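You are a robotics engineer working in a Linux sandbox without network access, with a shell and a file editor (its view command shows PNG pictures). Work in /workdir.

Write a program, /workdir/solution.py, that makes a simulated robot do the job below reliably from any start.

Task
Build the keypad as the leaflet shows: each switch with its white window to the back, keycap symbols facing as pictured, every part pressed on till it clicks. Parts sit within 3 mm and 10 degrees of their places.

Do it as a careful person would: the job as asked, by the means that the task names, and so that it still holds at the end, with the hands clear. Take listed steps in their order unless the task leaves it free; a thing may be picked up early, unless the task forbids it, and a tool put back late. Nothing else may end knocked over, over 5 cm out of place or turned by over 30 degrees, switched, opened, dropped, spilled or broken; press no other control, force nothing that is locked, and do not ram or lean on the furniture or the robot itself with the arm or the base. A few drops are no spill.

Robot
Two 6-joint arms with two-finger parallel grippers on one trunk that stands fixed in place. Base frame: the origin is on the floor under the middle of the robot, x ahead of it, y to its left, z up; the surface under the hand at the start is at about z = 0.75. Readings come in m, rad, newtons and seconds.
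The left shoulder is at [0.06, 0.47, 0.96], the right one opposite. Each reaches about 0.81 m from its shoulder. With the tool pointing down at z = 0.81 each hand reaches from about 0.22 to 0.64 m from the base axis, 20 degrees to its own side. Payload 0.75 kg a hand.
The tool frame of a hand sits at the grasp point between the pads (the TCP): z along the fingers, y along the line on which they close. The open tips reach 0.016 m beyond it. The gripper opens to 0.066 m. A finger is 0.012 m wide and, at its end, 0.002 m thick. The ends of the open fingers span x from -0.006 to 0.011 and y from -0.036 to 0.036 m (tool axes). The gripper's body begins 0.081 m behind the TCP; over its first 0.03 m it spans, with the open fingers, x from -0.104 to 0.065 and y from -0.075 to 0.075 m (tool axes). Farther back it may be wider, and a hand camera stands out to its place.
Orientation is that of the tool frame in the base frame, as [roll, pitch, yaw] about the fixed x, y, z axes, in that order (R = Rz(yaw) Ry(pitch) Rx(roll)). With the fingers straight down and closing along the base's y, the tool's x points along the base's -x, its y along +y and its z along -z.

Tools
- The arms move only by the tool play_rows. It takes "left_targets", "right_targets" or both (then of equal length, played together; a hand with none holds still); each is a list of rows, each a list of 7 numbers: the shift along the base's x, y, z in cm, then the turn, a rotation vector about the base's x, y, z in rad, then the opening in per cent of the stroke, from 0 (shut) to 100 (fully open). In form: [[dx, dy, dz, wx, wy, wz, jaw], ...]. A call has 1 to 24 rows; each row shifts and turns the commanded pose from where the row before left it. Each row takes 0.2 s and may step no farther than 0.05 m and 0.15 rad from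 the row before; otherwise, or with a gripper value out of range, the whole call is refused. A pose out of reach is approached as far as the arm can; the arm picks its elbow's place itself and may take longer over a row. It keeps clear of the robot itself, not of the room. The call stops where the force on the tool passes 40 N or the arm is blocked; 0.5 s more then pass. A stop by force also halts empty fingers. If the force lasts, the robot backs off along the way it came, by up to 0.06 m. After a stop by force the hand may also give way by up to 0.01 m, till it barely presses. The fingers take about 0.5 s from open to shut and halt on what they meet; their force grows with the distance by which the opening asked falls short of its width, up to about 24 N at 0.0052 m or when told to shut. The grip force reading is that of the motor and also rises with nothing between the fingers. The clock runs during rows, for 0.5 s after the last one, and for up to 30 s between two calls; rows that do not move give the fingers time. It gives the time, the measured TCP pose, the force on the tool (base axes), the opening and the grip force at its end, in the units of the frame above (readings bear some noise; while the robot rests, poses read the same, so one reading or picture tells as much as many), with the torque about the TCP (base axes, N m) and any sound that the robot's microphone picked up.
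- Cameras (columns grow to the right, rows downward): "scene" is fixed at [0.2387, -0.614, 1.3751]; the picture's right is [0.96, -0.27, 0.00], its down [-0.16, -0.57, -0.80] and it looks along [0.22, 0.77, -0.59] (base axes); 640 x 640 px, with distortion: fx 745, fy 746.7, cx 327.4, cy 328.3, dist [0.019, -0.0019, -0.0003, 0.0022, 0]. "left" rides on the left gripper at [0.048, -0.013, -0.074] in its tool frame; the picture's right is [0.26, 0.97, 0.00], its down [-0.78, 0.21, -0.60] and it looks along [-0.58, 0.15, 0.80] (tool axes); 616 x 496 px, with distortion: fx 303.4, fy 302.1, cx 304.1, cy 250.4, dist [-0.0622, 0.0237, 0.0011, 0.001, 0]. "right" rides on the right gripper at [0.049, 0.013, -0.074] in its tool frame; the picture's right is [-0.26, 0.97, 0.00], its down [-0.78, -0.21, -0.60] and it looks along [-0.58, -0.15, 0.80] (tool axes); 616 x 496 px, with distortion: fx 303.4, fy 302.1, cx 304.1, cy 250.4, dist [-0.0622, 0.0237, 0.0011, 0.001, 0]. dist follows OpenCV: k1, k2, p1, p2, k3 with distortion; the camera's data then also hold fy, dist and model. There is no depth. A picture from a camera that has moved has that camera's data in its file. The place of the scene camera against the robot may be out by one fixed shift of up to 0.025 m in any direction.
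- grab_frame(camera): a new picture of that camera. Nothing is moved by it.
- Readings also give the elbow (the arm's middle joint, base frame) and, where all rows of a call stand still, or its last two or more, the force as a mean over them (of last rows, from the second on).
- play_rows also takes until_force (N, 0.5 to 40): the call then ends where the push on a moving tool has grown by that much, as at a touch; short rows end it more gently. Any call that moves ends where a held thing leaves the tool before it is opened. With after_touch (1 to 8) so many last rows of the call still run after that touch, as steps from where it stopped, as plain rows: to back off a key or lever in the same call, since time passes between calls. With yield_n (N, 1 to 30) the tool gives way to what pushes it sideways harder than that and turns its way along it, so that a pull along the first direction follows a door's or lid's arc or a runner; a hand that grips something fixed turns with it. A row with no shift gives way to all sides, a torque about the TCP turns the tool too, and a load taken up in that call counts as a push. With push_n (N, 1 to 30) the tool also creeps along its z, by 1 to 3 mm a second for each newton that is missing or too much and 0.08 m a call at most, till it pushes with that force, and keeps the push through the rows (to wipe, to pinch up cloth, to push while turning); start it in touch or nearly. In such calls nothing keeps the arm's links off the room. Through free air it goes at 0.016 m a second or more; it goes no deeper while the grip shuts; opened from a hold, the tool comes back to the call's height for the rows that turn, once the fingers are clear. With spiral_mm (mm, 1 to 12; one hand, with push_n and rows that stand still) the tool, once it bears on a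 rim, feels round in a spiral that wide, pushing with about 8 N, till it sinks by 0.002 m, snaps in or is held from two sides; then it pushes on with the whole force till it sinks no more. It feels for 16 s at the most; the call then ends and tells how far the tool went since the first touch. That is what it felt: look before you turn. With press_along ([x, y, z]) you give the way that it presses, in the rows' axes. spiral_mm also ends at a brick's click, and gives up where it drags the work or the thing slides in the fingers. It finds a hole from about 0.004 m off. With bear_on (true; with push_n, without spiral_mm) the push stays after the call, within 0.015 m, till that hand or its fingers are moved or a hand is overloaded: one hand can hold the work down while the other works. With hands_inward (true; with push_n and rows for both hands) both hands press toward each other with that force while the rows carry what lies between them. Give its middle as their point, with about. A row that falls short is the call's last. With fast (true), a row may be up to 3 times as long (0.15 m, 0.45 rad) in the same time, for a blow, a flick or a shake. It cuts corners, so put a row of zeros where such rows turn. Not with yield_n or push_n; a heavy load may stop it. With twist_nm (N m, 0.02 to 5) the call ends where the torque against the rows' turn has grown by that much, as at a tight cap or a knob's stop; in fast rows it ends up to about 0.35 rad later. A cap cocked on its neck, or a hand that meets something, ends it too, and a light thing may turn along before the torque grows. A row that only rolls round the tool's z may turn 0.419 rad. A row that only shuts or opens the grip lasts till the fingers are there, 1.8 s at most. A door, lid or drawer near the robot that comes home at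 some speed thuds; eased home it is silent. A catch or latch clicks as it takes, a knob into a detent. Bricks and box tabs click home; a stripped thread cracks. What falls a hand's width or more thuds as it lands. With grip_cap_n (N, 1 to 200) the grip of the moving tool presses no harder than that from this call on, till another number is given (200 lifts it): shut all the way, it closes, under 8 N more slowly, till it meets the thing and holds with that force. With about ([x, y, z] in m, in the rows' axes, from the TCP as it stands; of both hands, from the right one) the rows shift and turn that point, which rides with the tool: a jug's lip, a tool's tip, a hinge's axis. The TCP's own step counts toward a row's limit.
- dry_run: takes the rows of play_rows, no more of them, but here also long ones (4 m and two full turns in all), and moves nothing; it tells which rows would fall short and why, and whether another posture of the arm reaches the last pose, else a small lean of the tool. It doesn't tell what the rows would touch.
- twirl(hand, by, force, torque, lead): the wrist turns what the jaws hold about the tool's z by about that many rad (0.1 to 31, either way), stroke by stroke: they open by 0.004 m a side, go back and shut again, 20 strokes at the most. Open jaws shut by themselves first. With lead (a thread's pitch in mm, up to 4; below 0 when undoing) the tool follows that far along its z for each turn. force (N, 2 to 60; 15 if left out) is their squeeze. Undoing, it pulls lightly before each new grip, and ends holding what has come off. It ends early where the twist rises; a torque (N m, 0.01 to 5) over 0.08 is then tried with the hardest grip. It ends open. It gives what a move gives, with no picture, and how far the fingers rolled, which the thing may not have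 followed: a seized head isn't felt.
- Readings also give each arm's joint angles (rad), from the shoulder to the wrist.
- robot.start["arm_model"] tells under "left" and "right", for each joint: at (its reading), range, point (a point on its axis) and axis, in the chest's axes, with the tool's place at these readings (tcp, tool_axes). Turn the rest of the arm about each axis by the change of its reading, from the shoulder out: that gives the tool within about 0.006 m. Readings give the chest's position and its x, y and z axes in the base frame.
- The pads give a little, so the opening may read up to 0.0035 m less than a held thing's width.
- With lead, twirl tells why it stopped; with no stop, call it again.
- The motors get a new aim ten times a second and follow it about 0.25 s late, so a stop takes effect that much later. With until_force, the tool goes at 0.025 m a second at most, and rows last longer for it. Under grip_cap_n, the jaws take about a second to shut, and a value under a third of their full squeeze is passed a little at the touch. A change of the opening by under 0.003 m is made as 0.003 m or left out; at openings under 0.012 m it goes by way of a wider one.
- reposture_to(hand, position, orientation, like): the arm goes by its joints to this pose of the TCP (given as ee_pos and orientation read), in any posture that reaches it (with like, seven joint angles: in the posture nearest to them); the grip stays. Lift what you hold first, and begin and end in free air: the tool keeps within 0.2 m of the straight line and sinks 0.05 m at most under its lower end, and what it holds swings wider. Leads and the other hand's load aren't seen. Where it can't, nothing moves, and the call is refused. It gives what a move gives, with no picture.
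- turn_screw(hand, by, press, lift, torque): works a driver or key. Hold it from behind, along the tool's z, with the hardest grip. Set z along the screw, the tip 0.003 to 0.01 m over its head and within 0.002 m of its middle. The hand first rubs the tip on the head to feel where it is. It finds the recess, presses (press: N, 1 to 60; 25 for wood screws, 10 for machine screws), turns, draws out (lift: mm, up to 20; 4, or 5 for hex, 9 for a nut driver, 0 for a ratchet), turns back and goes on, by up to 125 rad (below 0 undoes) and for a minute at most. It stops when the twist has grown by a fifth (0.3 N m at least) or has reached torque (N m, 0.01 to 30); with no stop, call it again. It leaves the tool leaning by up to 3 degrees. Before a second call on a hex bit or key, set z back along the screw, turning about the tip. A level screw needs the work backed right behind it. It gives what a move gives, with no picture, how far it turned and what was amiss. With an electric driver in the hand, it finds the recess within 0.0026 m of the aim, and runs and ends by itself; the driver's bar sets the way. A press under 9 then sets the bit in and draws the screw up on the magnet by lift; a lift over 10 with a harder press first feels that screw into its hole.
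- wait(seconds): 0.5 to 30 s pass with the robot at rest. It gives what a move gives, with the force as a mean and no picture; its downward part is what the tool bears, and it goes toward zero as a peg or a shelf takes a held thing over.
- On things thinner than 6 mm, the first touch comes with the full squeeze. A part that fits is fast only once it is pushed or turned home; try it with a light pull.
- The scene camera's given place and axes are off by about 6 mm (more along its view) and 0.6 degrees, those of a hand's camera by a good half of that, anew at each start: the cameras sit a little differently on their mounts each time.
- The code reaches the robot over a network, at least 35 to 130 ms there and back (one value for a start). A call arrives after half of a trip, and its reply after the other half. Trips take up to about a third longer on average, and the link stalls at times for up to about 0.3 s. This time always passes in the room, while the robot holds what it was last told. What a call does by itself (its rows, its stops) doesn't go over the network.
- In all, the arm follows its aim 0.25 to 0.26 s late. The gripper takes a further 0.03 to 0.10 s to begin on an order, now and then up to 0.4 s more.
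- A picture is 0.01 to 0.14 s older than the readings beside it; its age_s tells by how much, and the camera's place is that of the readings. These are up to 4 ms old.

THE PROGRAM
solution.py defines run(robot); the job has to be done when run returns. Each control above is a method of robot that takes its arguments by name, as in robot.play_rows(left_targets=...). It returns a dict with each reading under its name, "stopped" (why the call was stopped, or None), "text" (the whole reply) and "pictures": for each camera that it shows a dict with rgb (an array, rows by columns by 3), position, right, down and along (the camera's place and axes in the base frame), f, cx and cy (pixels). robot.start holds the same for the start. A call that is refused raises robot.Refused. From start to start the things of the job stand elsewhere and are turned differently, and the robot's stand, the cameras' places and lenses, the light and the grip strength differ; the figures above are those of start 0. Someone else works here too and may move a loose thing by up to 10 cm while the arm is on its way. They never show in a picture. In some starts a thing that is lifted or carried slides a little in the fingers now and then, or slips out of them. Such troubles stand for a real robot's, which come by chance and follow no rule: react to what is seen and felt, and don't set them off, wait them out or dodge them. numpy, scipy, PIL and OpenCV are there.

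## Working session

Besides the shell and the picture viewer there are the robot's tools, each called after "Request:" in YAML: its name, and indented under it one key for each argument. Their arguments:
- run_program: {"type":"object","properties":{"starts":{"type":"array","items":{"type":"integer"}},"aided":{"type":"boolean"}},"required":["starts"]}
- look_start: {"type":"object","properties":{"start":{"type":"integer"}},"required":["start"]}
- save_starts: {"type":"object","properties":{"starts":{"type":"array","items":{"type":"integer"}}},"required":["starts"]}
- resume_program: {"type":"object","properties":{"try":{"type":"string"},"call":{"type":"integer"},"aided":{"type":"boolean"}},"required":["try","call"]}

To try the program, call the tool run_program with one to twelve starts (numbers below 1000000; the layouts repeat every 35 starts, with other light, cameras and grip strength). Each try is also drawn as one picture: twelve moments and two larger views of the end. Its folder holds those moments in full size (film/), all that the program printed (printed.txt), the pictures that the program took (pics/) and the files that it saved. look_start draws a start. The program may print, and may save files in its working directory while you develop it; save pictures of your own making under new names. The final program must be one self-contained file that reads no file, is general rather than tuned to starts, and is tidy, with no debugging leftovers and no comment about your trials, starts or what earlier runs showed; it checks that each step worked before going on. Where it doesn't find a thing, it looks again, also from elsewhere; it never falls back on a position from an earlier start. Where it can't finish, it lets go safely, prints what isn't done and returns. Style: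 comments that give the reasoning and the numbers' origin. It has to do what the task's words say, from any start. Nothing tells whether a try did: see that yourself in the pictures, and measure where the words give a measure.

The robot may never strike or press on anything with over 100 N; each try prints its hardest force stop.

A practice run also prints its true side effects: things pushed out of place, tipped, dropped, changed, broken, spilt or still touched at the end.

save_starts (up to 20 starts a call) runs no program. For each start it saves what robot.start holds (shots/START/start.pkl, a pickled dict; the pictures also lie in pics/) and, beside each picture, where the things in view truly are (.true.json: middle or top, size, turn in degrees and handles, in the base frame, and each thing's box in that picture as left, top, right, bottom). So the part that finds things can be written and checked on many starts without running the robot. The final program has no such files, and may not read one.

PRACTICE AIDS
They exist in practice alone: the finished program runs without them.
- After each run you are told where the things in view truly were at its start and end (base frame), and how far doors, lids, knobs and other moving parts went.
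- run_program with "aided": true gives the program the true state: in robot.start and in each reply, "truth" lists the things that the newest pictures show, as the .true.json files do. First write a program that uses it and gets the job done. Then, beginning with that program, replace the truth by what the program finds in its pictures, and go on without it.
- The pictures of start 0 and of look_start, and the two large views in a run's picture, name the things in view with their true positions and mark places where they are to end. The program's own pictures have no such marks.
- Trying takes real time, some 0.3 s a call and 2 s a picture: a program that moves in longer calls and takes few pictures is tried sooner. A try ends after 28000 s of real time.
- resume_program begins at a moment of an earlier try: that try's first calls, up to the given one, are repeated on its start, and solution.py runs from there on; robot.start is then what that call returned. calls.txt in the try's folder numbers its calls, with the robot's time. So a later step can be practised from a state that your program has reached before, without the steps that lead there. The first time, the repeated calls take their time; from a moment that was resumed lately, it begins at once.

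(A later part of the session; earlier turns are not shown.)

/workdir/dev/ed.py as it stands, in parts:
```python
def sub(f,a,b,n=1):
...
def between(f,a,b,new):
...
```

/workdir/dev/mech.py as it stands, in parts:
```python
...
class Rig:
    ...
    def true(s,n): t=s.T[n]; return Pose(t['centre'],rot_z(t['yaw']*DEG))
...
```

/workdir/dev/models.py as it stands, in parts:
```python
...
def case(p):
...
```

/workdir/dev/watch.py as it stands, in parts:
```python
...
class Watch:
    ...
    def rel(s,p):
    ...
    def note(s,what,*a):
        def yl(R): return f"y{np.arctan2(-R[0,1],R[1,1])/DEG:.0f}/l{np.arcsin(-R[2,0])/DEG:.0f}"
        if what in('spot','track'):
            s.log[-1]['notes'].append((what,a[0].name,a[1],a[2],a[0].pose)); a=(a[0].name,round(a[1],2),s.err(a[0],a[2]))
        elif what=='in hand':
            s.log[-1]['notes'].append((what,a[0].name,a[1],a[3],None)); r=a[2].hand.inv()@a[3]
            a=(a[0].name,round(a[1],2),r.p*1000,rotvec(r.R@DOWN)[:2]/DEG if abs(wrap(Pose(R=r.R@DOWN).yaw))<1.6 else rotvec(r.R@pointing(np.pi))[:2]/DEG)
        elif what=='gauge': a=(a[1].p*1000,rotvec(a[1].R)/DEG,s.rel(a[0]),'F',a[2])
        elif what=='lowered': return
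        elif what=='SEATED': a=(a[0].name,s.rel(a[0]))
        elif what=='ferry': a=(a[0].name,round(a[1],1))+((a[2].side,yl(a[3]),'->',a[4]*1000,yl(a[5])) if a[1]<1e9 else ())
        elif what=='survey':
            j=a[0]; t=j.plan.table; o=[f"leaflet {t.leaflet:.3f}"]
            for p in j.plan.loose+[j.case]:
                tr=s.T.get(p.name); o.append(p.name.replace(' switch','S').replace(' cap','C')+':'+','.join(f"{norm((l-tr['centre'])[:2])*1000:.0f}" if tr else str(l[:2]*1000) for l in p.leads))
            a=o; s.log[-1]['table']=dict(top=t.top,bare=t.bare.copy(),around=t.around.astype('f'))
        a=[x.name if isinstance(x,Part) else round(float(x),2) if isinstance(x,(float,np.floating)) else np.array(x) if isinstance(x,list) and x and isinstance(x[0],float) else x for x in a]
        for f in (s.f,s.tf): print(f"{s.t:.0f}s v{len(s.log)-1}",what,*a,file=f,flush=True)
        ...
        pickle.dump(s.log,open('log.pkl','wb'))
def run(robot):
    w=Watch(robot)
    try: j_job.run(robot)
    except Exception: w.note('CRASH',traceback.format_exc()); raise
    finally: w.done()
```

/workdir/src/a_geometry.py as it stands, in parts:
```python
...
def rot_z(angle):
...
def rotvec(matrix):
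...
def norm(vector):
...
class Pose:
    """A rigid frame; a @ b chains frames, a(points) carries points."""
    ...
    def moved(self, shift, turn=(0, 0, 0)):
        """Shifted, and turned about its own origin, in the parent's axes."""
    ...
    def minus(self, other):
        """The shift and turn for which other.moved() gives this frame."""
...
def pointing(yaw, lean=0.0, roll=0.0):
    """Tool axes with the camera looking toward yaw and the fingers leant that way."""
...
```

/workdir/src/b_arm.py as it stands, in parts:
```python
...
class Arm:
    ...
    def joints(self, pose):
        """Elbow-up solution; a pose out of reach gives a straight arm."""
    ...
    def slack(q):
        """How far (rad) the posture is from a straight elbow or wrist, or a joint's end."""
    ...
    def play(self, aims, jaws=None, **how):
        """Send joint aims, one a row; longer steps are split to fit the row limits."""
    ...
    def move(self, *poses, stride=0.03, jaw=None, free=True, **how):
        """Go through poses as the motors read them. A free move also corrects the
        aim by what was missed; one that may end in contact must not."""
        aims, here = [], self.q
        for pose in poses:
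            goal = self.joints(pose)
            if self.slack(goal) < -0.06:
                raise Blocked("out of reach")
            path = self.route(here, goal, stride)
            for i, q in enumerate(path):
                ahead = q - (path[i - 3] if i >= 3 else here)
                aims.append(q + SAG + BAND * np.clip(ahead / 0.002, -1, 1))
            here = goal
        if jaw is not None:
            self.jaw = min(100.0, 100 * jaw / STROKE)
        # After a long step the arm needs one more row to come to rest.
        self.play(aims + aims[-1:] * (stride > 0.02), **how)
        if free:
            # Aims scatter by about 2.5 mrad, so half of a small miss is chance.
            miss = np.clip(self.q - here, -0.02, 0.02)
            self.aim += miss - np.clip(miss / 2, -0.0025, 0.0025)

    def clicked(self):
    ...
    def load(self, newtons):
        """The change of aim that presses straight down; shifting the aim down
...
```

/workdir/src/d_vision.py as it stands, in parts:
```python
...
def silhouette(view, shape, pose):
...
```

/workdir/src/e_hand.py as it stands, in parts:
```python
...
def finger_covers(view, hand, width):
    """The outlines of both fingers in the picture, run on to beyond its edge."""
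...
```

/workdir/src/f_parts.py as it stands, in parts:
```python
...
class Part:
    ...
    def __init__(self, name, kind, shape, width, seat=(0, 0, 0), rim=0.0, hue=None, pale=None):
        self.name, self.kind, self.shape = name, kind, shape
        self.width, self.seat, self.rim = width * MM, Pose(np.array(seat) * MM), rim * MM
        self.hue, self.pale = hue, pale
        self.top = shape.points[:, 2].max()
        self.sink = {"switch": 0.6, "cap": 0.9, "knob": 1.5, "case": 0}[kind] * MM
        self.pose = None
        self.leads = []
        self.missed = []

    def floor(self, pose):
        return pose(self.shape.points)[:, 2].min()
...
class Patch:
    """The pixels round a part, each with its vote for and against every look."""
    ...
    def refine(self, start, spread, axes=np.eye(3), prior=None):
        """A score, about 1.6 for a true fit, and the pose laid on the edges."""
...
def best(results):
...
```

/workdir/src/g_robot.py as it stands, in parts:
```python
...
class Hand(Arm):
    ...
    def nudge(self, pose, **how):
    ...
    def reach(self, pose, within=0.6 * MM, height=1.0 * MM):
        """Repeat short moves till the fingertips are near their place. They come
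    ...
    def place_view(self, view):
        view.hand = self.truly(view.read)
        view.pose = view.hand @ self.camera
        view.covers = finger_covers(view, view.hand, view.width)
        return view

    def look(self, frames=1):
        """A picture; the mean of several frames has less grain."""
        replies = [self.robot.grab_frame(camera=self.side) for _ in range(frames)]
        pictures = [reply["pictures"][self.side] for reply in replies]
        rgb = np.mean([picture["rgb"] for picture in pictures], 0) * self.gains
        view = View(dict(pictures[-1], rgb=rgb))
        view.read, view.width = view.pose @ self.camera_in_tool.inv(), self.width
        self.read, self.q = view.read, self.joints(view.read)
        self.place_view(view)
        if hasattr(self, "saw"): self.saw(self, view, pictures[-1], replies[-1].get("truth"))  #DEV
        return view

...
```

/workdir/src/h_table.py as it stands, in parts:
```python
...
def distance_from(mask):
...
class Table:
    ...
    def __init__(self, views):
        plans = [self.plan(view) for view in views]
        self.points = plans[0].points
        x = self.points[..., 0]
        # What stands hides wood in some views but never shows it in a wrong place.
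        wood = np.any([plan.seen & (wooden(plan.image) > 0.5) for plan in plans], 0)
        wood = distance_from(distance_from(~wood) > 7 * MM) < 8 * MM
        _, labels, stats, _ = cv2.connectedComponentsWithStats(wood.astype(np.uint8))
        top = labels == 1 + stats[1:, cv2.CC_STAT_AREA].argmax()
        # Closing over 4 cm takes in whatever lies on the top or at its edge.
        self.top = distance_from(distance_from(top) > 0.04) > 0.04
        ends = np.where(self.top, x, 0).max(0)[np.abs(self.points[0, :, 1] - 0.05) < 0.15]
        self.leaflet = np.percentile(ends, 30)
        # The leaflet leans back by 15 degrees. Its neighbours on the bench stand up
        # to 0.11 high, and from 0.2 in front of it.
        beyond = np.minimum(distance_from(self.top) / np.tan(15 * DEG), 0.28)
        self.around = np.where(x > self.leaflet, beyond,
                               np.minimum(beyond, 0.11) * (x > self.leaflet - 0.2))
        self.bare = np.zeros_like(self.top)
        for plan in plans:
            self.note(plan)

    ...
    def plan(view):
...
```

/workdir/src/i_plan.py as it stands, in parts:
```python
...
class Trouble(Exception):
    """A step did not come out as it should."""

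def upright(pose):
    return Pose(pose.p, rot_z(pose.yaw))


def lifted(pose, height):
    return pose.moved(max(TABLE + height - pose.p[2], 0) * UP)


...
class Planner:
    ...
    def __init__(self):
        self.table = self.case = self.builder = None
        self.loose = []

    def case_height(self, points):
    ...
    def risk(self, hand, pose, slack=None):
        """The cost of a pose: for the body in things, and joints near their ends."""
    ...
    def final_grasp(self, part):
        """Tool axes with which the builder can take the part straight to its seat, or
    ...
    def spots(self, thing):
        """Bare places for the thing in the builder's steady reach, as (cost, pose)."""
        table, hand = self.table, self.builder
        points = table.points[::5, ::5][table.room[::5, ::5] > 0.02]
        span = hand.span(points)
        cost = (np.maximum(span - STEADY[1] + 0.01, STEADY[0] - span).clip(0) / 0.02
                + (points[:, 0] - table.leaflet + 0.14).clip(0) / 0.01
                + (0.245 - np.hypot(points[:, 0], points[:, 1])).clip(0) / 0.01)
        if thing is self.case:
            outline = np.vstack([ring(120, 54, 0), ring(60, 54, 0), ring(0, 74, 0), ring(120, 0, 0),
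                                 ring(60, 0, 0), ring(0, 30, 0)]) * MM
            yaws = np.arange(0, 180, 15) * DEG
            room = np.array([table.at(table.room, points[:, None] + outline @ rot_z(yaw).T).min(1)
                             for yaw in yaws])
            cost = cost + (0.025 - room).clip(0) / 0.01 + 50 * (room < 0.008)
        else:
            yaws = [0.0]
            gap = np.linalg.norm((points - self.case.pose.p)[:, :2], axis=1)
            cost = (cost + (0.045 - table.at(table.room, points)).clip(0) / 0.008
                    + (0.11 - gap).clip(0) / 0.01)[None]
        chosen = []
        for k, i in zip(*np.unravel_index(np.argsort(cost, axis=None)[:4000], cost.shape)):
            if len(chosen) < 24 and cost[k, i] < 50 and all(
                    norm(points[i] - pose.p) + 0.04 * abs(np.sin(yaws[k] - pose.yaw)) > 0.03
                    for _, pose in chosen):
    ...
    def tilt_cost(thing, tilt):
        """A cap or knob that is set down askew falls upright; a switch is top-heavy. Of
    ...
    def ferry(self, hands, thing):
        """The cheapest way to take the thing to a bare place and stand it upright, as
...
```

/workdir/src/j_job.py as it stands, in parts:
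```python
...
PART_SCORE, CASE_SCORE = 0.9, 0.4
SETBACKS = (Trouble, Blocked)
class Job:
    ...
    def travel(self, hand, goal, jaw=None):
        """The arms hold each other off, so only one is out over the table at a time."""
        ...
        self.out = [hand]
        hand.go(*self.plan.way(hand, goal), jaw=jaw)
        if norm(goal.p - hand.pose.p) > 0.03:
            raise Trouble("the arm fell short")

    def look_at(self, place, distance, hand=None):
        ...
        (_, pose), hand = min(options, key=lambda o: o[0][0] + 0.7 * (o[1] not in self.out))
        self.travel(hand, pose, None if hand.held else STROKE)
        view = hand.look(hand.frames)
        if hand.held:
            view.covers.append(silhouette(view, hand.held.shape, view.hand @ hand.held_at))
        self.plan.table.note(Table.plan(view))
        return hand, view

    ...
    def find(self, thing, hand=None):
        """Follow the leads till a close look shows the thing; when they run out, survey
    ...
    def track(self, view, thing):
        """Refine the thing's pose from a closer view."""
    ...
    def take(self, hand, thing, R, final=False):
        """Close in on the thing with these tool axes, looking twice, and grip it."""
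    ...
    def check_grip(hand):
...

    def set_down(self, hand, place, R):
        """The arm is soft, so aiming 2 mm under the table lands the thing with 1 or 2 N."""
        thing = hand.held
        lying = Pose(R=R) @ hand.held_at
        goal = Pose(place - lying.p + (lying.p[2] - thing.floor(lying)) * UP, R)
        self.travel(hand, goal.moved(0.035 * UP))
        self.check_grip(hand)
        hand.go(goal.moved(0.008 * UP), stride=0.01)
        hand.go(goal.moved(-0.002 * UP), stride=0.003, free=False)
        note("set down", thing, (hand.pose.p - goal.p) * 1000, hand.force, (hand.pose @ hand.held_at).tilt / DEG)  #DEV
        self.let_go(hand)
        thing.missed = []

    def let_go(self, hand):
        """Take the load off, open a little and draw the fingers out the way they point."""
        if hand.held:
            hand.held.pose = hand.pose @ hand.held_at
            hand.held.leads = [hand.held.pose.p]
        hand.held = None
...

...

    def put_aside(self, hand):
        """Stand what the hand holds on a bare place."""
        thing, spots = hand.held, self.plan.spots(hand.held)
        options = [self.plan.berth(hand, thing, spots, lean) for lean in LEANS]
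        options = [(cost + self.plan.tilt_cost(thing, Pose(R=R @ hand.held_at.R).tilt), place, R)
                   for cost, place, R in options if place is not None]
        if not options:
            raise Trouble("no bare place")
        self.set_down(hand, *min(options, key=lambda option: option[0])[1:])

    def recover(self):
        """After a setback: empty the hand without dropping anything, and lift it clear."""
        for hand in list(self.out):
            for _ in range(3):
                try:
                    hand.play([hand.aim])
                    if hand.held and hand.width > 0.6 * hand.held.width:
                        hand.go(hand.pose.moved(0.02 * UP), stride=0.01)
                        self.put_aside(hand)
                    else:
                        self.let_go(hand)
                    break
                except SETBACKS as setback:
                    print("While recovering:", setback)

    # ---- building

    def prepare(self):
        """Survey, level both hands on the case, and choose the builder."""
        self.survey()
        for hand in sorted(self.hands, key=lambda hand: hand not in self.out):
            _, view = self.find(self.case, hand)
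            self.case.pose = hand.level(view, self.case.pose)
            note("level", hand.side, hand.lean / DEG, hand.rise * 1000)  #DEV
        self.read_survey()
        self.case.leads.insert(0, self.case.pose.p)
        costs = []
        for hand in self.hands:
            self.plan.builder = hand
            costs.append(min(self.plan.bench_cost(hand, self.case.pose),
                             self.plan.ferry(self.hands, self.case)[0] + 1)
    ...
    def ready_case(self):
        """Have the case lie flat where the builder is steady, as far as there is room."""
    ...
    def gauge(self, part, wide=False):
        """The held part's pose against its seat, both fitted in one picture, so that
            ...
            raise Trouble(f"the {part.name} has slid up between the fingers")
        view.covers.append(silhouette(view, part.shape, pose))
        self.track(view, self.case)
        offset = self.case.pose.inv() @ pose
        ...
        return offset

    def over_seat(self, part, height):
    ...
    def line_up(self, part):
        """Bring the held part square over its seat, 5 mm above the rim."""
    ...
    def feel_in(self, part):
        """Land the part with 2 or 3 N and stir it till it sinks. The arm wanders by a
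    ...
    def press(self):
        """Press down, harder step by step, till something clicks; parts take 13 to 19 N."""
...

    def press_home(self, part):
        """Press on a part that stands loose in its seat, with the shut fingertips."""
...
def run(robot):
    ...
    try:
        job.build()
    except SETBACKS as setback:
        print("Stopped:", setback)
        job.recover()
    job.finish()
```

View /tmp/m.png

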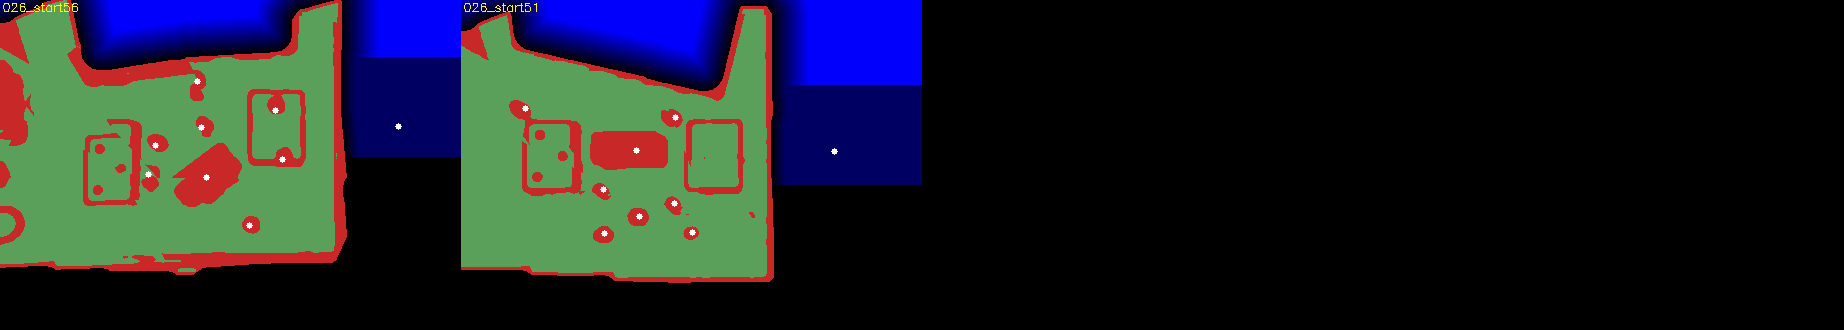

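View /workdir/runs/026_start56/film.png

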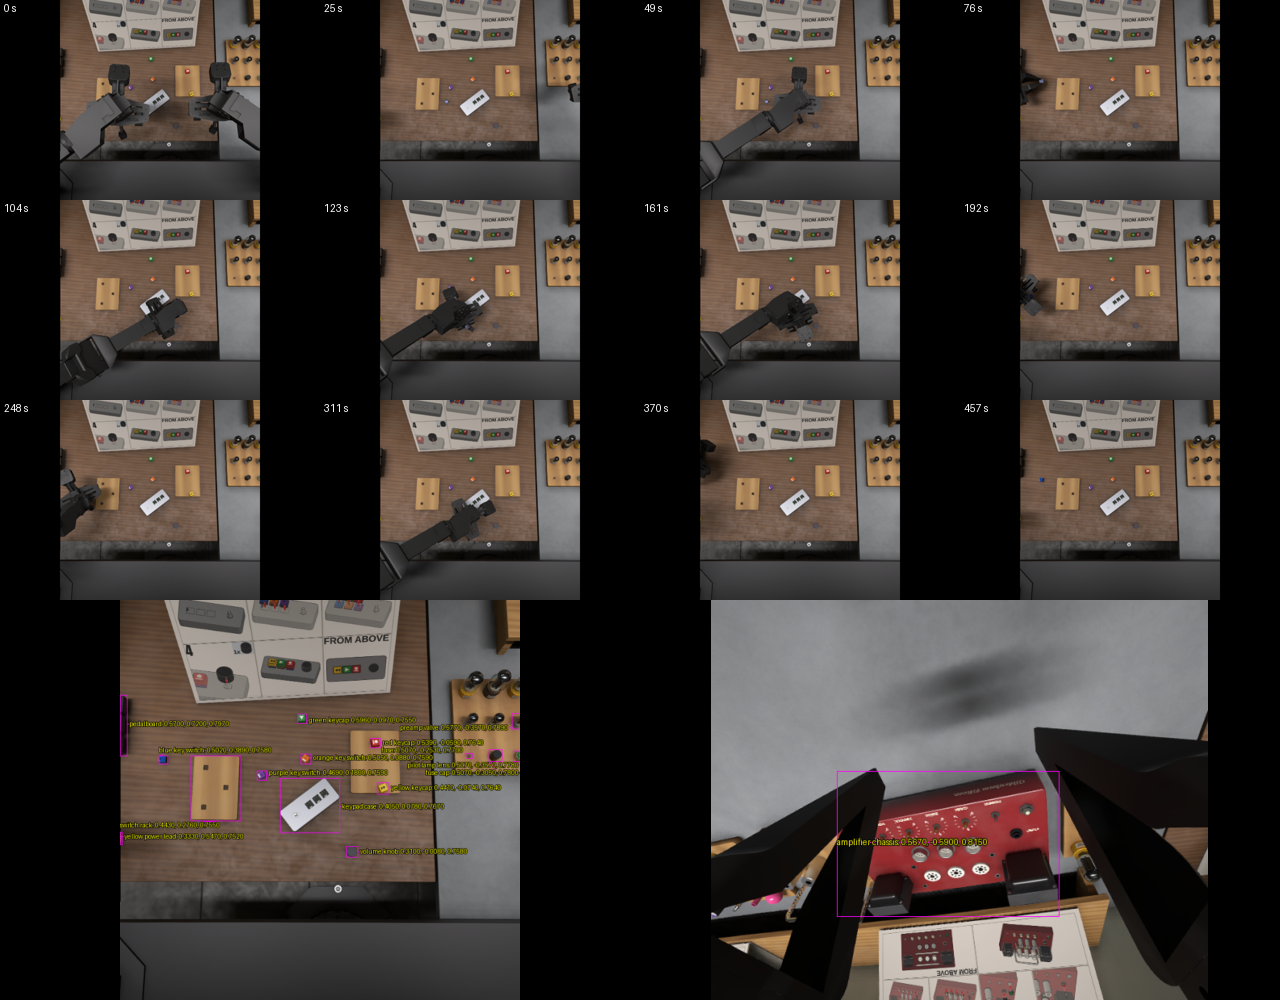

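```bash
cd /workdir && python - <<'E'
import json,glob,numpy as np,collections
D=collections.defaultdict(list)
for s in range(35):
    seen={}
    for f in glob.glob(f'shots/{s}/**/*.true.json',recursive=True):
        t=json.load(open(f)); t=t if isinstance(t,list) else t.get('things',t)
        for x in t: seen[x['name']]=x
    for n,x in seen.items(): D[n].append(x)
for n,L in D.items():
    c=np.array([x.get('centre',x.get('top')) for x in L],float); sz=L[0].get('size')
    print(f"{n:28s}",len(L),c.min(0).round(3),c.max(0).round(3),sz,[x.get('yaw') for x in L[:4]])
E
```

```text
keypad case                  35 [ 0.341 -0.224  0.767] [0.544 0.174 0.767] [0.12, 0.054, 0.035] [-49.0, -56.0, -29.0, 125.0]
blue key switch              35 [ 0.274 -0.204  0.758] [0.589 0.338 0.759] [0.016, 0.016, 0.018] [-1.0, 41.0, -34.0, -54.0]
orange key switch            35 [ 0.237 -0.082  0.759] [0.618 0.341 0.759] [0.016, 0.016, 0.018] [-64.0, 63.0, -84.0, 126.0]
purple key switch            35 [ 0.272 -0.139  0.758] [0.616 0.394 0.759] [0.016, 0.016, 0.018] [172.0, 168.0, 135.0, -46.0]
yellow keycap                35 [ 0.27  -0.183  0.755] [0.639 0.229 0.764] [0.018, 0.018, 0.01] [49.0, -25.0, -158.0, 144.0]
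green keycap                 35 [ 0.263 -0.294  0.755] [0.626 0.293 0.764] [0.018, 0.018, 0.01] [171.0, -83.0, 49.0, 172.0]
red keycap                   35 [ 0.273 -0.274  0.755] [0.564 0.21  0.764] [0.018, 0.018, 0.01] [27.0, -68.0, 68.0, 108.0]
volume knob                  35 [ 0.201 -0.229  0.758] [0.604 0.268 0.767] [0.022, 0.022, 0.015] [104.0, 172.0, 27.0, 39.0]
switch rack                  31 [0.395 0.05  0.755] [0.531 0.3   0.755] [0.096, 0.136, 0.01] [-96.0, -105.0, -58.0, -90.0]
keycap rack                  35 [ 0.376 -0.27   0.755] [ 0.499 -0.006  0.755] [0.104, 0.136, 0.01] [-90.0, -90.0, -67.0, -90.0]
fuse                         29 [ 0.407 -0.453  0.77 ] [ 0.507 -0.203  0.77 ] [0.006, 0.006, 0.032] [-90.0, -90.0, -90.0, -90.0]
fuse cap                     24 [ 0.407 -0.505  0.78 ] [ 0.507 -0.255  0.78 ] [0.019, 0.019, 0.021] [-90.0, -90.0, -90.0, -90.0]
preamp valve                 30 [ 0.477 -0.453  0.789] [ 0.577 -0.253  0.789] [0.021, 0.021, 0.054] [-90.0, -90.0, -90.0, -90.0]
pilot lamp lens              20 [ 0.407 -0.557  0.778] [ 0.507 -0.307  0.778] [0.021, 0.021, 0.018] [-90.0, -90.0, -90.0, -90.0]
leaflet                      12 [ 0.633 -0.094  0.883] [0.737 0.208 0.883] [0.42, 0.193, 0.265] [-89.0, -93.0, -89.0, -90.0]
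valve rack                   19 [ 0.477 -0.505  0.76 ] [ 0.577 -0.255  0.76 ] [0.16, 0.204, 0.02] [-90.0, -90.0, -90.0, -90.0]
power valve                  20 [ 0.549 -0.453  0.8  ] [ 0.649 -0.203  0.8  ] [0.032, 0.032, 0.089] [-90.0, -90.0, -90.0, -90.0]
rectifier valve              3 [ 0.549 -0.355  0.804] [ 0.599 -0.305  0.804] [0.035, 0.035, 0.097] [-90.0, -90.0, -90.0]
red patch lead               9 [0.335 0.397 0.754] [0.435 0.597 0.754] None [None, None, None, None]
yellow power lead            10 [0.233 0.397 0.752] [0.333 0.597 0.752] None [None, None, None, None]
```

```bash
cd /workdir && cat dev/ed.py && python - <<'E'
import sys; sys.path.insert(0,'dev')
from ed import *
sub('h_table','''        # Closing over 4 cm takes in whatever lies on the top or at its edge.
        self.top = distance_from(distance_from(top) > 0.04) > 0.04
''','''        # Closing over 4 cm takes in whatever lies on the top or at its edge.
        outside = np.pad((distance_from(top) > 0.04)[1:-1, 1:-1], 1, constant_values=True)
        self.top = distance_from(outside) > 0.04
''')
sub('b_arm','''            if self.slack(goal) < -0.06:
''','''            if self.slack(goal) < -0.06 and norm(pose.p - self.read.p) > 0.05:
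''')
sub('i_plan','''        self.loose = []
''','''        self.loose, self.shunned = [], []
''')
sub('i_plan','''                + (0.245 - np.hypot(points[:, 0], points[:, 1])).clip(0) / 0.01)
''','''                + (0.245 - np.hypot(points[:, 0], points[:, 1])).clip(0) / 0.01
                + sum(4 * (np.linalg.norm(points - place, axis=1) < 0.06) for place in self.shunned))
        gap = np.linalg.norm((points - self.case.pose.p)[:, :2], axis=1)
''')
sub('i_plan','''            cost = cost + (0.025 - room).clip(0) / 0.01 + 50 * (room < 0.008)
''','''            cost = cost + gap + (0.025 - room).clip(0) / 0.01 + 50 * (room < 0.008)
''')
sub('i_plan','''            gap = np.linalg.norm((points - self.case.pose.p)[:, :2], axis=1)
            cost = (cost + (0.045''','''            cost = (cost + gap + (0.045''')
sub('i_plan','''def upright(pose):
    return Pose(pose.p, rot_z(pose.yaw))


''','')
sub('f_parts','''        self.missed = []
''','''        self.missed = []
        self.placed = self.clicked = False
''')
sub('j_job','''        hand.go(*self.plan.way(hand, goal), jaw=jaw)
''','''        hand.go(*self.plan.way(hand, goal), jaw=None if hand.held else jaw)
''')
sub('j_job','''        self.travel(hand, pose, None if hand.held else STROKE)
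        view = hand.look(hand.frames)
        if hand.held:
            view.covers.append(silhouette(view, hand.held.shape, view.hand @ hand.held_at))
''','''        self.travel(hand, pose, STROKE)
        view = hand.look(hand.frames)
''')
sub('g_robot','''        view.covers = finger_covers(view, view.hand, view.width)
''','''        view.covers = finger_covers(view, view.hand, view.width)
        if view.load:
            view.covers.append(silhouette(view, view.load[0], view.hand @ view.load[1]))
''')
sub('g_robot','''        self.read, self.q = view.read''','''        view.load = self.held and (self.held.shape, self.held_at)
        self.read, self.q = view.read''')
sub('j_job','''        view.covers.append(silhouette(view, part.shape, pose))
''','''        view.covers[-1] = silhouette(view, part.shape, pose)
''')
between('j_job','''    def set_down(''','''    def let_go(''','''    def set_down(self, hand, place, R):
        """The arm is soft, so aiming 2 mm under the table lands the thing with 1 or 2 N."""
        thing = hand.held
        lying = Pose(R=R) @ hand.held_at
        goal = Pose(place - lying.p + (lying.p[2] - thing.floor(lying)) * UP, R)
        self.plan.shunned.append(place)
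        self.travel(hand, goal.moved(0.035 * UP))
        self.check_grip(hand)
        hand.go(goal.moved(0.008 * UP), stride=0.01)
        hand.go(goal.moved(-0.002 * UP), stride=0.003, free=False)
        note("set down", thing, (hand.pose.p - goal.p) * 1000, hand.force, (hand.pose @ hand.held_at).tilt / DEG)  #DEV
        if hand.pose.p[2] > goal.p[2] + 0.012:
            raise Trouble(f"the {thing.name} does not get down to the table")
        self.plan.shunned.pop()
        self.let_go(hand)
        thing.missed = []

''')
between('j_job','''    def put_aside(''','''    # ---- building''','''    def put_aside(self, hand):
        """Stand what the hand holds on a place that a fresh look shows to be bare."""
        def berth():
            thing, spots = hand.held, self.plan.spots(hand.held)
            options = [self.plan.berth(hand, thing, spots, lean) for lean in LEANS]
            options = [(cost + self.plan.tilt_cost(thing, Pose(R=R @ hand.held_at.R).tilt), place, R)
                       for cost, place, R in options if place is not None]
            if not options:
                raise Trouble("no bare place")
            return min(options, key=lambda option: option[0])[1:]

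        hand.go(hand.pose.moved(0.025 * UP), stride=0.008)
        self.look_at(berth()[0], 0.2, hand)
        self.set_down(hand, *berth())

    def recover(self):
        """After a setback: empty the hand without dropping anything, and lift it clear."""
        for hand in list(self.out):
            for _ in range(4):
                try:
                    hand.play([hand.q + SAG])
                    if hand.held and hand.width > 0.6 * hand.held.width:
                        self.put_aside(hand)
                    else:
                        self.let_go(hand)
                    break
                except SETBACKS as setback:
                    print("While recovering:", setback)

    def persist(self, step, *things):
        """Try a step till it works, six times at most."""
        for _ in range(6):
            try:
                step(*things)
                return True
            except SETBACKS as setback:
                print("Setback:", setback)
                note("SETBACK", setback)  #DEV
                self.recover()
        return False

''')
between('j_job','''    def press_home(''','''def run(robot)''','''    def above(self, part, height):
        """The fingertips' pose that high over the seated part, closing from front to back."""
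        hand = self.plan.builder
        place = self.case.pose(part.seat.p + (part.top + height) * UP)
        return min((Pose(place, pointing(self.case.pose.yaw + turn)) for turn in (0, np.pi)),
                   key=lambda pose: self.plan.risk(hand, pose) + norm(pose.minus(hand.pose)[3:]) / 3)

    def inspect(self, part):
        """The part's pose against its seat, or None if it does not stand square in it."""
        hand = self.plan.builder
        self.travel(hand, self.above(part, 0.025), 0.05)
        view = hand.look(hand.frames)
        self.track(view, self.case)
        score, offset = at_seat(view, part, self.case.pose)
        note("inspect", part, score, offset)  #DEV
        part.pose = self.case.pose @ part.seat @ offset
        part.leads = [part.pose.p]
        square = (score > 0.7 * PART_SCORE and norm(offset.p[:2]) < 3 * MM and offset.tilt < 15 * DEG
                  and (part.kind == "knob" or abs(offset.yaw) < 10 * DEG))
        return offset if square else None

    def press_home(self, part):
        """Press on a part that stands loose in its seat, with the shut fingertips."""
        hand = self.plan.builder
        self.travel(hand, self.above(part, 0.016), 0)
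        hand.reach(self.above(part, 5 * MM), 0.8 * MM, 1.5 * MM)
        hand.sounds = []
        hand.nudge(self.above(part, -2 * MM), stride=0.003, free=False)
        part.clicked = self.press()
        hand.go(hand.pose.moved(0.025 * UP), stride=0.01)

    def insert(self, part):
        """Set the held part into its seat and let go of it."""
        hand = self.plan.builder
        if part.kind == "knob":
            # Any turn of the knob will do, so the wrist takes the easier one.
            R = min((pointing(self.case.pose.yaw + turn) for turn in (0, np.pi)),
                    key=lambda R: abs(hand.joints(Pose(self.case.pose.p, R))[5]))
            hand.held_at.R = R.T @ rot_z(self.case.pose.yaw)
        self.travel(hand, self.over_seat(part, part.rim + 0.04))
        self.gauge(part)
        hand.sounds = []
        for _ in range(4):
            self.line_up(part)
            offset = self.feel_in(part)
            if part.kind == "switch":
                # The fingertips meet the case 1.5 mm before a switch is home.
                part.placed = offset.p[2] < part.rim - 1 * MM
            else:
                part.placed = norm(offset.p[:2]) < 1.5 * MM and self.press()
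            part.clicked = hand.clicked()
            if part.placed or part.clicked:
                part.placed = True
                return self.let_go(hand)
            hand.nudge(self.over_seat(part, part.rim + 8 * MM), stride=0.004)
        raise Trouble(f"the {part.name} does not go in")

    def fetch(self, part):
        """Get the part into the builder's hand, the right way round for its seat."""
        for _ in range(5):
            self.find(part)
            R = self.plan.final_grasp(part)
            if R is not None:
                return self.take(self.plan.builder, part, R, final=True)
            self.ferry(part, *self.plan.ferry(self.hands, part))
        raise Trouble(f"the {part.name} does not come to hand")

    def install(self, part):
        if part.placed:
            self.find(self.case, self.plan.builder)
        else:
            self.ready_case()
            self.fetch(part)
            self.insert(part)
        for _ in range(4):
            offset = self.inspect(part)
            if offset is None:
                break
            if part.clicked:
                return
            self.press_home(part)
        part.placed = False
        raise Trouble(f"the {part.name} is not home")

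    def build(self):
        if not self.persist(self.prepare):
            return
        for part in self.parts:
            if not self.persist(self.install, part):
                return
            self.seated.append(part)
            self.plan.loose.remove(part)
            note("SEATED", part)  #DEV

    def finish(self):
        for hand in list(self.out):
            self.persist(self.park, hand)
        missing = [part.name for part in self.parts if part not in self.seated]
        print("Not done: " + ", ".join(missing) if missing else "The keypad is built.")


''')
sub('j_job','''    try:
        job.build()
    except SETBACKS as setback:
        print("Stopped:", setback)
        job.recover()
    job.finish()''','''    job.build()
    job.finish()''')
open('src/f_parts.py','a').write('''

def at_seat(view, part, case):
    """The score of the part, if it shows in or on its seat, and its pose against that seat."""
    seat = case @ part.seat
    patch = Patch(view, part, seat.p)
    if not patch.shows:
        return 0.0, Pose()
    spins = [0] if part.kind == "knob" else np.arange(4) * np.pi / 2
    spread = [1.5 * MM] * 2 + [3 * MM] + [5 * DEG] * 3
    score, pose = best(patch.refine(seat @ Pose(rise * MM * UP, rot_z(spin)), spread)
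                       for spin in spins for rise in (0, 3))
    return score, seat.inv() @ pose
''')
s=open('dev/watch.py').read()
s=s.replace("        elif what=='lowered': return\n","        elif what=='inspect': a=(a[0].name,round(a[1],2),a[2].p*1000,rotvec(a[2].R)/DEG,s.rel(a[0]))\n")
open('dev/watch.py','w').write(s)
E
echo "import sys; sys.path.insert(0,'/workdir/dev'); from watch import run" > solution.py; python -c "import solution"
```

```text
def sub(f,a,b,n=1):
    f='/workdir/src/'+f; s=open(f).read(); assert s.count(a)>=1,(f,a); open(f,'w').write(s.replace(a,b,n))
def between(f,a,b,new):
    f='/workdir/src/'+f; s=open(f).read(); i=s.index(a); j=s.index(b,i) if b else len(s); open(f,'w').write(s[:i]+new+s[j:])Traceback (most recent call last):
  File "<stdin>", line 3, in <module>
  File "/workdir/dev/ed.py", line 2, in sub
    f='/workdir/src/'+f; s=open(f).read(); assert s.count(a)>=1,(f,a); open(f,'w').write(s.replace(a,b,n))
                           ~~~~^^^
FileNotFoundError: [Errno 2] No such file or directory: '/workdir/src/h_table'
```

```bash
cd /workdir && cat > dev/ed.py <<'E'
def path(f): return '/workdir/src/'+f+('' if f.endswith('.py') else '.py')
def sub(f,a,b,n=1):
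    f=path(f); s=open(f).read()
    if a not in s: print('NOT FOUND',f,a[:90]); return
    open(f,'w').write(s.replace(a,b,n))
def between(f,a,b,new):
    f=path(f); s=open(f).read()
    if a not in s: print('NOT FOUND',f,a[:90]); return
    i=s.index(a); j=s.index(b,i) if b else len(s); open(f,'w').write(s[:i]+new+s[j:])
E
d=$(ls -dt /tmp/bash_jobs.$UID/*/ | sed -n 2p); ls $d
```

```text
dev
pics
runs
shots
solution.py
src
start0
```

```bash
cd /workdir && python - <<'E'
import sys; sys.path.insert(0,'dev')
from ed import *
sub('h_table','''        self.top = distance_from(distance_from(top) > 0.04) > 0.04
''','''        outside = np.pad((distance_from(top) > 0.04)[1:-1, 1:-1], 1, constant_values=True)
        self.top = distance_from(outside) > 0.04
''')
sub('b_arm','''            if self.slack(goal) < -0.06:
''','''            if self.slack(goal) < -0.06 and norm(pose.p - self.read.p) > 0.05:
''')
sub('i_plan','''        self.loose = []
''','''        self.loose, self.shunned = [], []
''')
sub('i_plan','''                + (0.245 - np.hypot(points[:, 0], points[:, 1])).clip(0) / 0.01)
''','''                + (0.245 - np.hypot(points[:, 0], points[:, 1])).clip(0) / 0.01
                + sum(4 * (np.linalg.norm(points - place, axis=1) < 0.06) for place in self.shunned))
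        gap = np.linalg.norm((points - self.case.pose.p)[:, :2], axis=1)
''')
sub('i_plan','''            cost = cost + (0.025 - room)''','''            cost = cost + gap + (0.025 - room)''')
sub('i_plan','''            gap = np.linalg.norm((points - self.case.pose.p)[:, :2], axis=1)
            cost = (cost + (0.045''','''            cost = (cost + gap + (0.045''')
between('i_plan','def upright(','def lifted(','')
sub('f_parts','''        self.missed = []
''','''        self.missed = []
        self.placed = self.clicked = False
''')
sub('j_job','''goal), jaw=jaw)
''','''goal), jaw=None if hand.held else jaw)
''')
sub('j_job','''        self.travel(hand, pose, None if hand.held else STROKE)
        view = hand.look(hand.frames)
        if hand.held:
            view.covers.append(silhouette(view, hand.held.shape, view.hand @ hand.held_at))
''','''        self.travel(hand, pose, STROKE)
        view = hand.look(hand.frames)
''')
sub('g_robot','''        view.covers = finger_covers(view, view.hand, view.width)
''','''        view.covers = finger_covers(view, view.hand, view.width)
        if view.load:
            view.covers.append(silhouette(view, view.load[0], view.hand @ view.load[1]))
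''')
sub('g_robot','''        self.read, self.q = view.read''','''        view.load = self.held and (self.held.shape, self.held_at)
        self.read, self.q = view.read''')
sub('j_job','''        view.covers.append(silhouette(view, part.shape, pose))
''','''        view.covers[-1] = silhouette(view, part.shape, pose)
''')
sub('j_job','''        self.travel(hand, goal.moved(0.035 * UP))
''','''        self.plan.shunned.append(place)
        self.travel(hand, goal.moved(0.035 * UP))
''')
sub('j_job','''        self.let_go(hand)
        thing.missed = []
''','''        if hand.pose.p[2] > goal.p[2] + 0.012:
            raise Trouble(f"the {thing.name} does not get down to the table")
        self.plan.shunned.pop()
        self.let_go(hand)
        thing.missed = []
''')
between('j_job','''    def put_aside(''','''    # ---- building''','''    def put_aside(self, hand):
        """Stand what the hand holds on a place that a fresh look shows to be bare."""
        def berth():
            thing, spots = hand.held, self.plan.spots(hand.held)
            options = [self.plan.berth(hand, thing, spots, lean) for lean in LEANS]
            options = [(cost + self.plan.tilt_cost(thing, Pose(R=R @ hand.held_at.R).tilt), place, R)
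                       for cost, place, R in options if place is not None]
            if not options:
                raise Trouble("no bare place")
            return min(options, key=lambda option: option[0])[1:]

        hand.go(hand.pose.moved(0.025 * UP), stride=0.008)
        self.look_at(berth()[0], 0.2, hand)
        self.set_down(hand, *berth())

    def recover(self):
        """After a setback: empty the hand without dropping anything, and lift it clear."""
        for hand in list(self.out):
            for _ in range(4):
                try:
                    hand.play([hand.q + SAG])
                    if hand.held and hand.width > 0.6 * hand.held.width:
                        self.put_aside(hand)
                    else:
                        self.let_go(hand)
                    break
                except SETBACKS as setback:
                    print("While recovering:", setback)

    def persist(self, step, *things):
        """Try a step till it works, six times at most."""
        for _ in range(6):
            try:
                step(*things)
                return True
            except SETBACKS as setback:
                print("Setback:", setback)
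                note("SETBACK", setback)  #DEV
                self.recover()
        return False

''')
between('j_job','''    def press_home(''','''def run(robot)''','''    def above(self, part, height):
        """The fingertips' pose that high over the seated part, closing from front to back."""
        hand = self.plan.builder
        place = self.case.pose(part.seat.p + (part.top + height) * UP)
        return min((Pose(place, pointing(self.case.pose.yaw + turn)) for turn in (0, np.pi)),
                   key=lambda pose: self.plan.risk(hand, pose) + norm(pose.minus(hand.pose)[3:]) / 3)

    def inspect(self, part):
        """The part's pose against its seat, or None if it does not stand square in it."""
        hand = self.plan.builder
        self.travel(hand, self.above(part, 0.025), 0.05)
        view = hand.look(hand.frames)
        self.track(view, self.case)
        score, offset = at_seat(view, part, self.case.pose)
        note("inspect", part, score, offset)  #DEV
        part.pose = self.case.pose @ part.seat @ offset
        part.leads = [part.pose.p]
        square = (score > 0.7 * PART_SCORE and norm(offset.p[:2]) < 3 * MM and offset.tilt < 15 * DEG
                  and (part.kind == "knob" or abs(offset.yaw) < 10 * DEG))
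        return offset if square else None

    def press_home(self, part):
        """Press on a part that stands loose in its seat, with the shut fingertips."""
        hand = self.plan.builder
        self.travel(hand, self.above(part, 0.016), 0)
        hand.reach(self.above(part, 5 * MM), 0.8 * MM, 1.5 * MM)
        hand.sounds = []
        hand.nudge(self.above(part, -2 * MM), stride=0.003, free=False)
        part.clicked = self.press()
        hand.go(hand.pose.moved(0.025 * UP), stride=0.01)

    def insert(self, part):
        """Set the held part into its seat and let go of it."""
        hand = self.plan.builder
        if part.kind == "knob":
            # Any turn of the knob will do, so the wrist takes the easier one.
            R = min((pointing(self.case.pose.yaw + turn) for turn in (0, np.pi)),
                    key=lambda R: abs(hand.joints(Pose(self.case.pose.p, R))[5]))
            hand.held_at.R = R.T @ rot_z(self.case.pose.yaw)
        self.travel(hand, self.over_seat(part, part.rim + 0.04))
        self.gauge(part)
        hand.sounds = []
        for _ in range(4):
            self.line_up(part)
            offset = self.feel_in(part)
            if part.kind == "switch":
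                # The fingertips meet the case 1.5 mm before a switch is home.
                part.placed = offset.p[2] < part.rim - 1 * MM
            else:
                part.placed = norm(offset.p[:2]) < 1.5 * MM and self.press()
            part.clicked = hand.clicked()
            if part.placed or part.clicked:
                part.placed = True
                return self.let_go(hand)
            hand.nudge(self.over_seat(part, part.rim + 8 * MM), stride=0.004)
        raise Trouble(f"the {part.name} does not go in")

    def fetch(self, part):
        """Get the part into the builder's hand, the right way round for its seat."""
        for _ in range(5):
            self.find(part)
            R = self.plan.final_grasp(part)
            if R is not None:
                return self.take(self.plan.builder, part, R, final=True)
            self.ferry(part, *self.plan.ferry(self.hands, part))
        raise Trouble(f"the {part.name} does not come to hand")

    def install(self, part):
        if part.placed:
            self.find(self.case, self.plan.builder)
        else:
            self.ready_case()
            self.fetch(part)
            self.insert(part)
        for _ in range(4):
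            offset = self.inspect(part)
            if offset is None:
                break
            if part.clicked:
                return
            self.press_home(part)
        part.placed = False
        raise Trouble(f"the {part.name} is not home")

    def build(self):
        if not self.persist(self.prepare):
            return
        for part in self.parts:
            if not self.persist(self.install, part):
                return
            self.seated.append(part)
            self.plan.loose.remove(part)
            note("SEATED", part)  #DEV

    def finish(self):
        for hand in list(self.out):
            self.persist(self.park, hand)
        missing = [part.name for part in self.parts if part not in self.seated]
        print("Not done: " + ", ".join(missing) if missing else "The keypad is built.")


''')
sub('j_job','''    try:
        job.build()
    except SETBACKS as setback:
        print("Stopped:", setback)
        job.recover()
    job.finish()''','''    job.build()
    job.finish()''')
open('src/f_parts.py','a').write('''

def at_seat(view, part, case):
    """The score of the part, if it shows in or on its seat, and its pose against that seat."""
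    seat = case @ part.seat
    patch = Patch(view, part, seat.p)
    if not patch.shows:
        return 0.0, Pose()
    spins = [0] if part.kind == "knob" else np.arange(4) * np.pi / 2
    spread = [1.5 * MM] * 2 + [3 * MM] + [5 * DEG] * 3
    score, pose = best(patch.refine(seat @ Pose(rise * MM * UP, rot_z(spin)), spread)
                       for spin in spins for rise in (0, 3))
    return score, seat.inv() @ pose
''')
s=open('dev/watch.py').read()
s=s.replace("        elif what=='lowered': return\n","        elif what=='inspect': a=(a[0].name,round(a[1],2),a[2].p*1000,rotvec(a[2].R)/DEG,s.rel(a[0]))\n")
open('dev/watch.py','w').write(s)
E
python -c "import solution"
```

```text
(no output)
```

Request:
run_program:
  starts: [58,47]
  aided: true

```text
start 58: the program ran to its end; ended at 530 s after 440 calls; force stops 1, the hardest at 40 N; side effects: none; picture: runs/027_start58/film.png
truly, at the start (base frame, m): keypad case middle [0.439, 0.067, 0.767], turned 149.0 degrees; blue key switch middle [0.293, 0.303, 0.759], turned -11.0 degrees; orange key switch middle [0.492, 0.164, 0.759], turned -137.0 degrees; purple key switch middle [0.445, 0.338, 0.759], turned -66.0 degrees; yellow keycap middle [0.403, 0.229, 0.764], turned -99.0 degrees; green keycap middle [0.263, 0.266, 0.755], turned 164.0 degrees; red keycap middle [0.317, 0.073, 0.755], turned -141.0 degrees; volume knob middle [0.284, 0.163, 0.758], turned -63.0 degrees; keycap rack middle [0.399, -0.07, 0.755], turned -90.0 degrees; leaflet middle [0.633, 0.05, 0.883], turned -89.0 degrees; fuse middle [0.407, -0.253, 0.77], turned -90.0 degrees; switch rack middle [0.399, 0.25, 0.755], turned -90.0 degrees; preamp valve middle [0.477, -0.253, 0.789], turned -90.0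 degrees; fuse cap middle [0.407, -0.305, 0.78], turned -90.0 degrees; power valve middle [0.549, -0.253, 0.8], turned -90.0 degrees; preamp valve middle [0.477, -0.305, 0.789], turned -90.0 degrees
truly, at the end (base frame, m): keypad case middle [0.264, 0.031, 0.767], turned 92.0 degrees; blue key switch middle [0.265, -0.007, 0.773], turned 92.0 degrees; orange key switch middle [0.265, 0.012, 0.773], turned 92.0 degrees; purple key switch middle [0.264, 0.031, 0.773], turned 92.0 degrees; yellow keycap middle [0.265, -0.007, 0.784], turned 92.0 degrees; green keycap middle [0.338, 0.137, 0.758], turned -1.0 degrees; red keycap middle [0.317, 0.073, 0.755], turned -141.0 degrees; volume knob middle [0.284, 0.163, 0.758], turned -64.0 degrees; red patch lead middle [0.335, 0.547, 0.754]; yellow power lead middle [0.233, 0.547, 0.752]; jack plug middle [0.305, 0.639, 0.757], turned 0.0 degrees; pilot lamp lens middle [0.407, -0.357, 0.778], turned -90.0 degrees; amplifier chassis middle [0.467, -0.59, 0.815], turned -90.0 degrees; jack plug middle [0.365, 0.639, 0.757], turned 0.0 degrees; preamp valve middle [0.477, -0.357, 0.789], turned -90.0 degrees; fuse cap middle [0.407, -0.305, 0.78], turned -90.0 degrees
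Setback: the blue switch has slid up between the fingers
Setback: the purple switch is no longer there
Setback: stopped in row 12 (left hand): the held thing left the tool; the commanded pose is now the measured one
Setback: the green cap is no longer there
Setback: the green cap is no longer there
Setback: stopped in row 6 (left hand): the force on the tool passed its limit at 40 N (the readings are from after the stop); the commanded pose is now the measured one
Setback: the green cap was not gripped
Setback: the green cap was not gripped
Not done: green cap, red cap, knob

start 47: the program ran to its end; ended at 496 s after 278 calls; force stops 0; side effects: none; picture: runs/027_start47/film.png
truly, at the start (base frame, m): keypad case middle [0.412, 0.095, 0.767], turned 126.0 degrees; blue key switch middle [0.485, 0.338, 0.759], turned -172.0 degrees; orange key switch middle [0.392, -0.014, 0.759], turned -151.0 degrees; purple key switch middle [0.609, 0.058, 0.759], turned -116.0 degrees; yellow keycap middle [0.327, -0.074, 0.755], turned -91.0 degrees; green keycap middle [0.506, 0.158, 0.755], turned 162.0 degrees; red keycap middle [0.485, -0.146, 0.755], turned 159.0 degrees; volume knob middle [0.588, 0.158, 0.758], turned -150.0 degrees; fuse middle [0.507, -0.253, 0.77], turned -90.0 degrees; keycap rack middle [0.499, -0.07, 0.755], turned -90.0 degrees; switch rack middle [0.499, 0.25, 0.755], turned -90.0 degrees; fuse cap middle [0.507, -0.305, 0.78], turned -90.0 degrees; preamp valve middle [0.577, -0.253, 0.789], turned -90.0 degrees; pilot lamp lens middle [0.507, -0.357, 0.778], turned -90.0 degrees; preamp valve middle [0.577, -0.305, 0.789], turned -90.0 degrees; valve rack middle [0.577, -0.305, 0.76], turned -90.0 degrees
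truly, at the end (base frame, m): keypad case middle [0.331, 0.199, 0.767], turned -134.0 degrees; blue key switch middle [0.357, 0.227, 0.773], turned -133.0 degrees; orange key switch middle [0.308, 0.047, 0.759], turned -149.0 degrees; yellow keycap middle [0.327, -0.074, 0.755], turned -91.0 degrees; green keycap middle [0.506, 0.158, 0.755], turned 162.0 degrees; red keycap middle [0.485, -0.146, 0.755], turned 159.0 degrees; pilot lamp lens middle [0.507, -0.357, 0.778], turned -90.0 degrees; amplifier chassis middle [0.567, -0.59, 0.815], turned -90.0 degrees; fuse cap middle [0.507, -0.305, 0.78], turned -90.0 degrees; fuse middle [0.507, -0.253, 0.77], turned -90.0 degrees; preamp valve middle [0.577, -0.305, 0.789], turned -90.0 degrees; pedalboard middle [0.57, 0.72, 0.797], turned -90.0 degrees; switch rack middle [0.499, 0.25, 0.755], turned -90.0 degrees; valve rack middle [0.577, -0.305, 0.76], turned -90.0 degrees; preamp valve middle [0.577, -0.253, 0.789], turned -90.0 degrees
Setback: the orange switch is no longer there
Setback: the orange switch is no longer there
Setback: the orange switch is no longer there
Setback: the orange switch is no longer there
Setback: the orange switch is no longer there
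Setback: the orange switch is no longer there
Not done: orange switch, purple switch, yellow cap, green cap, red cap, knob
```

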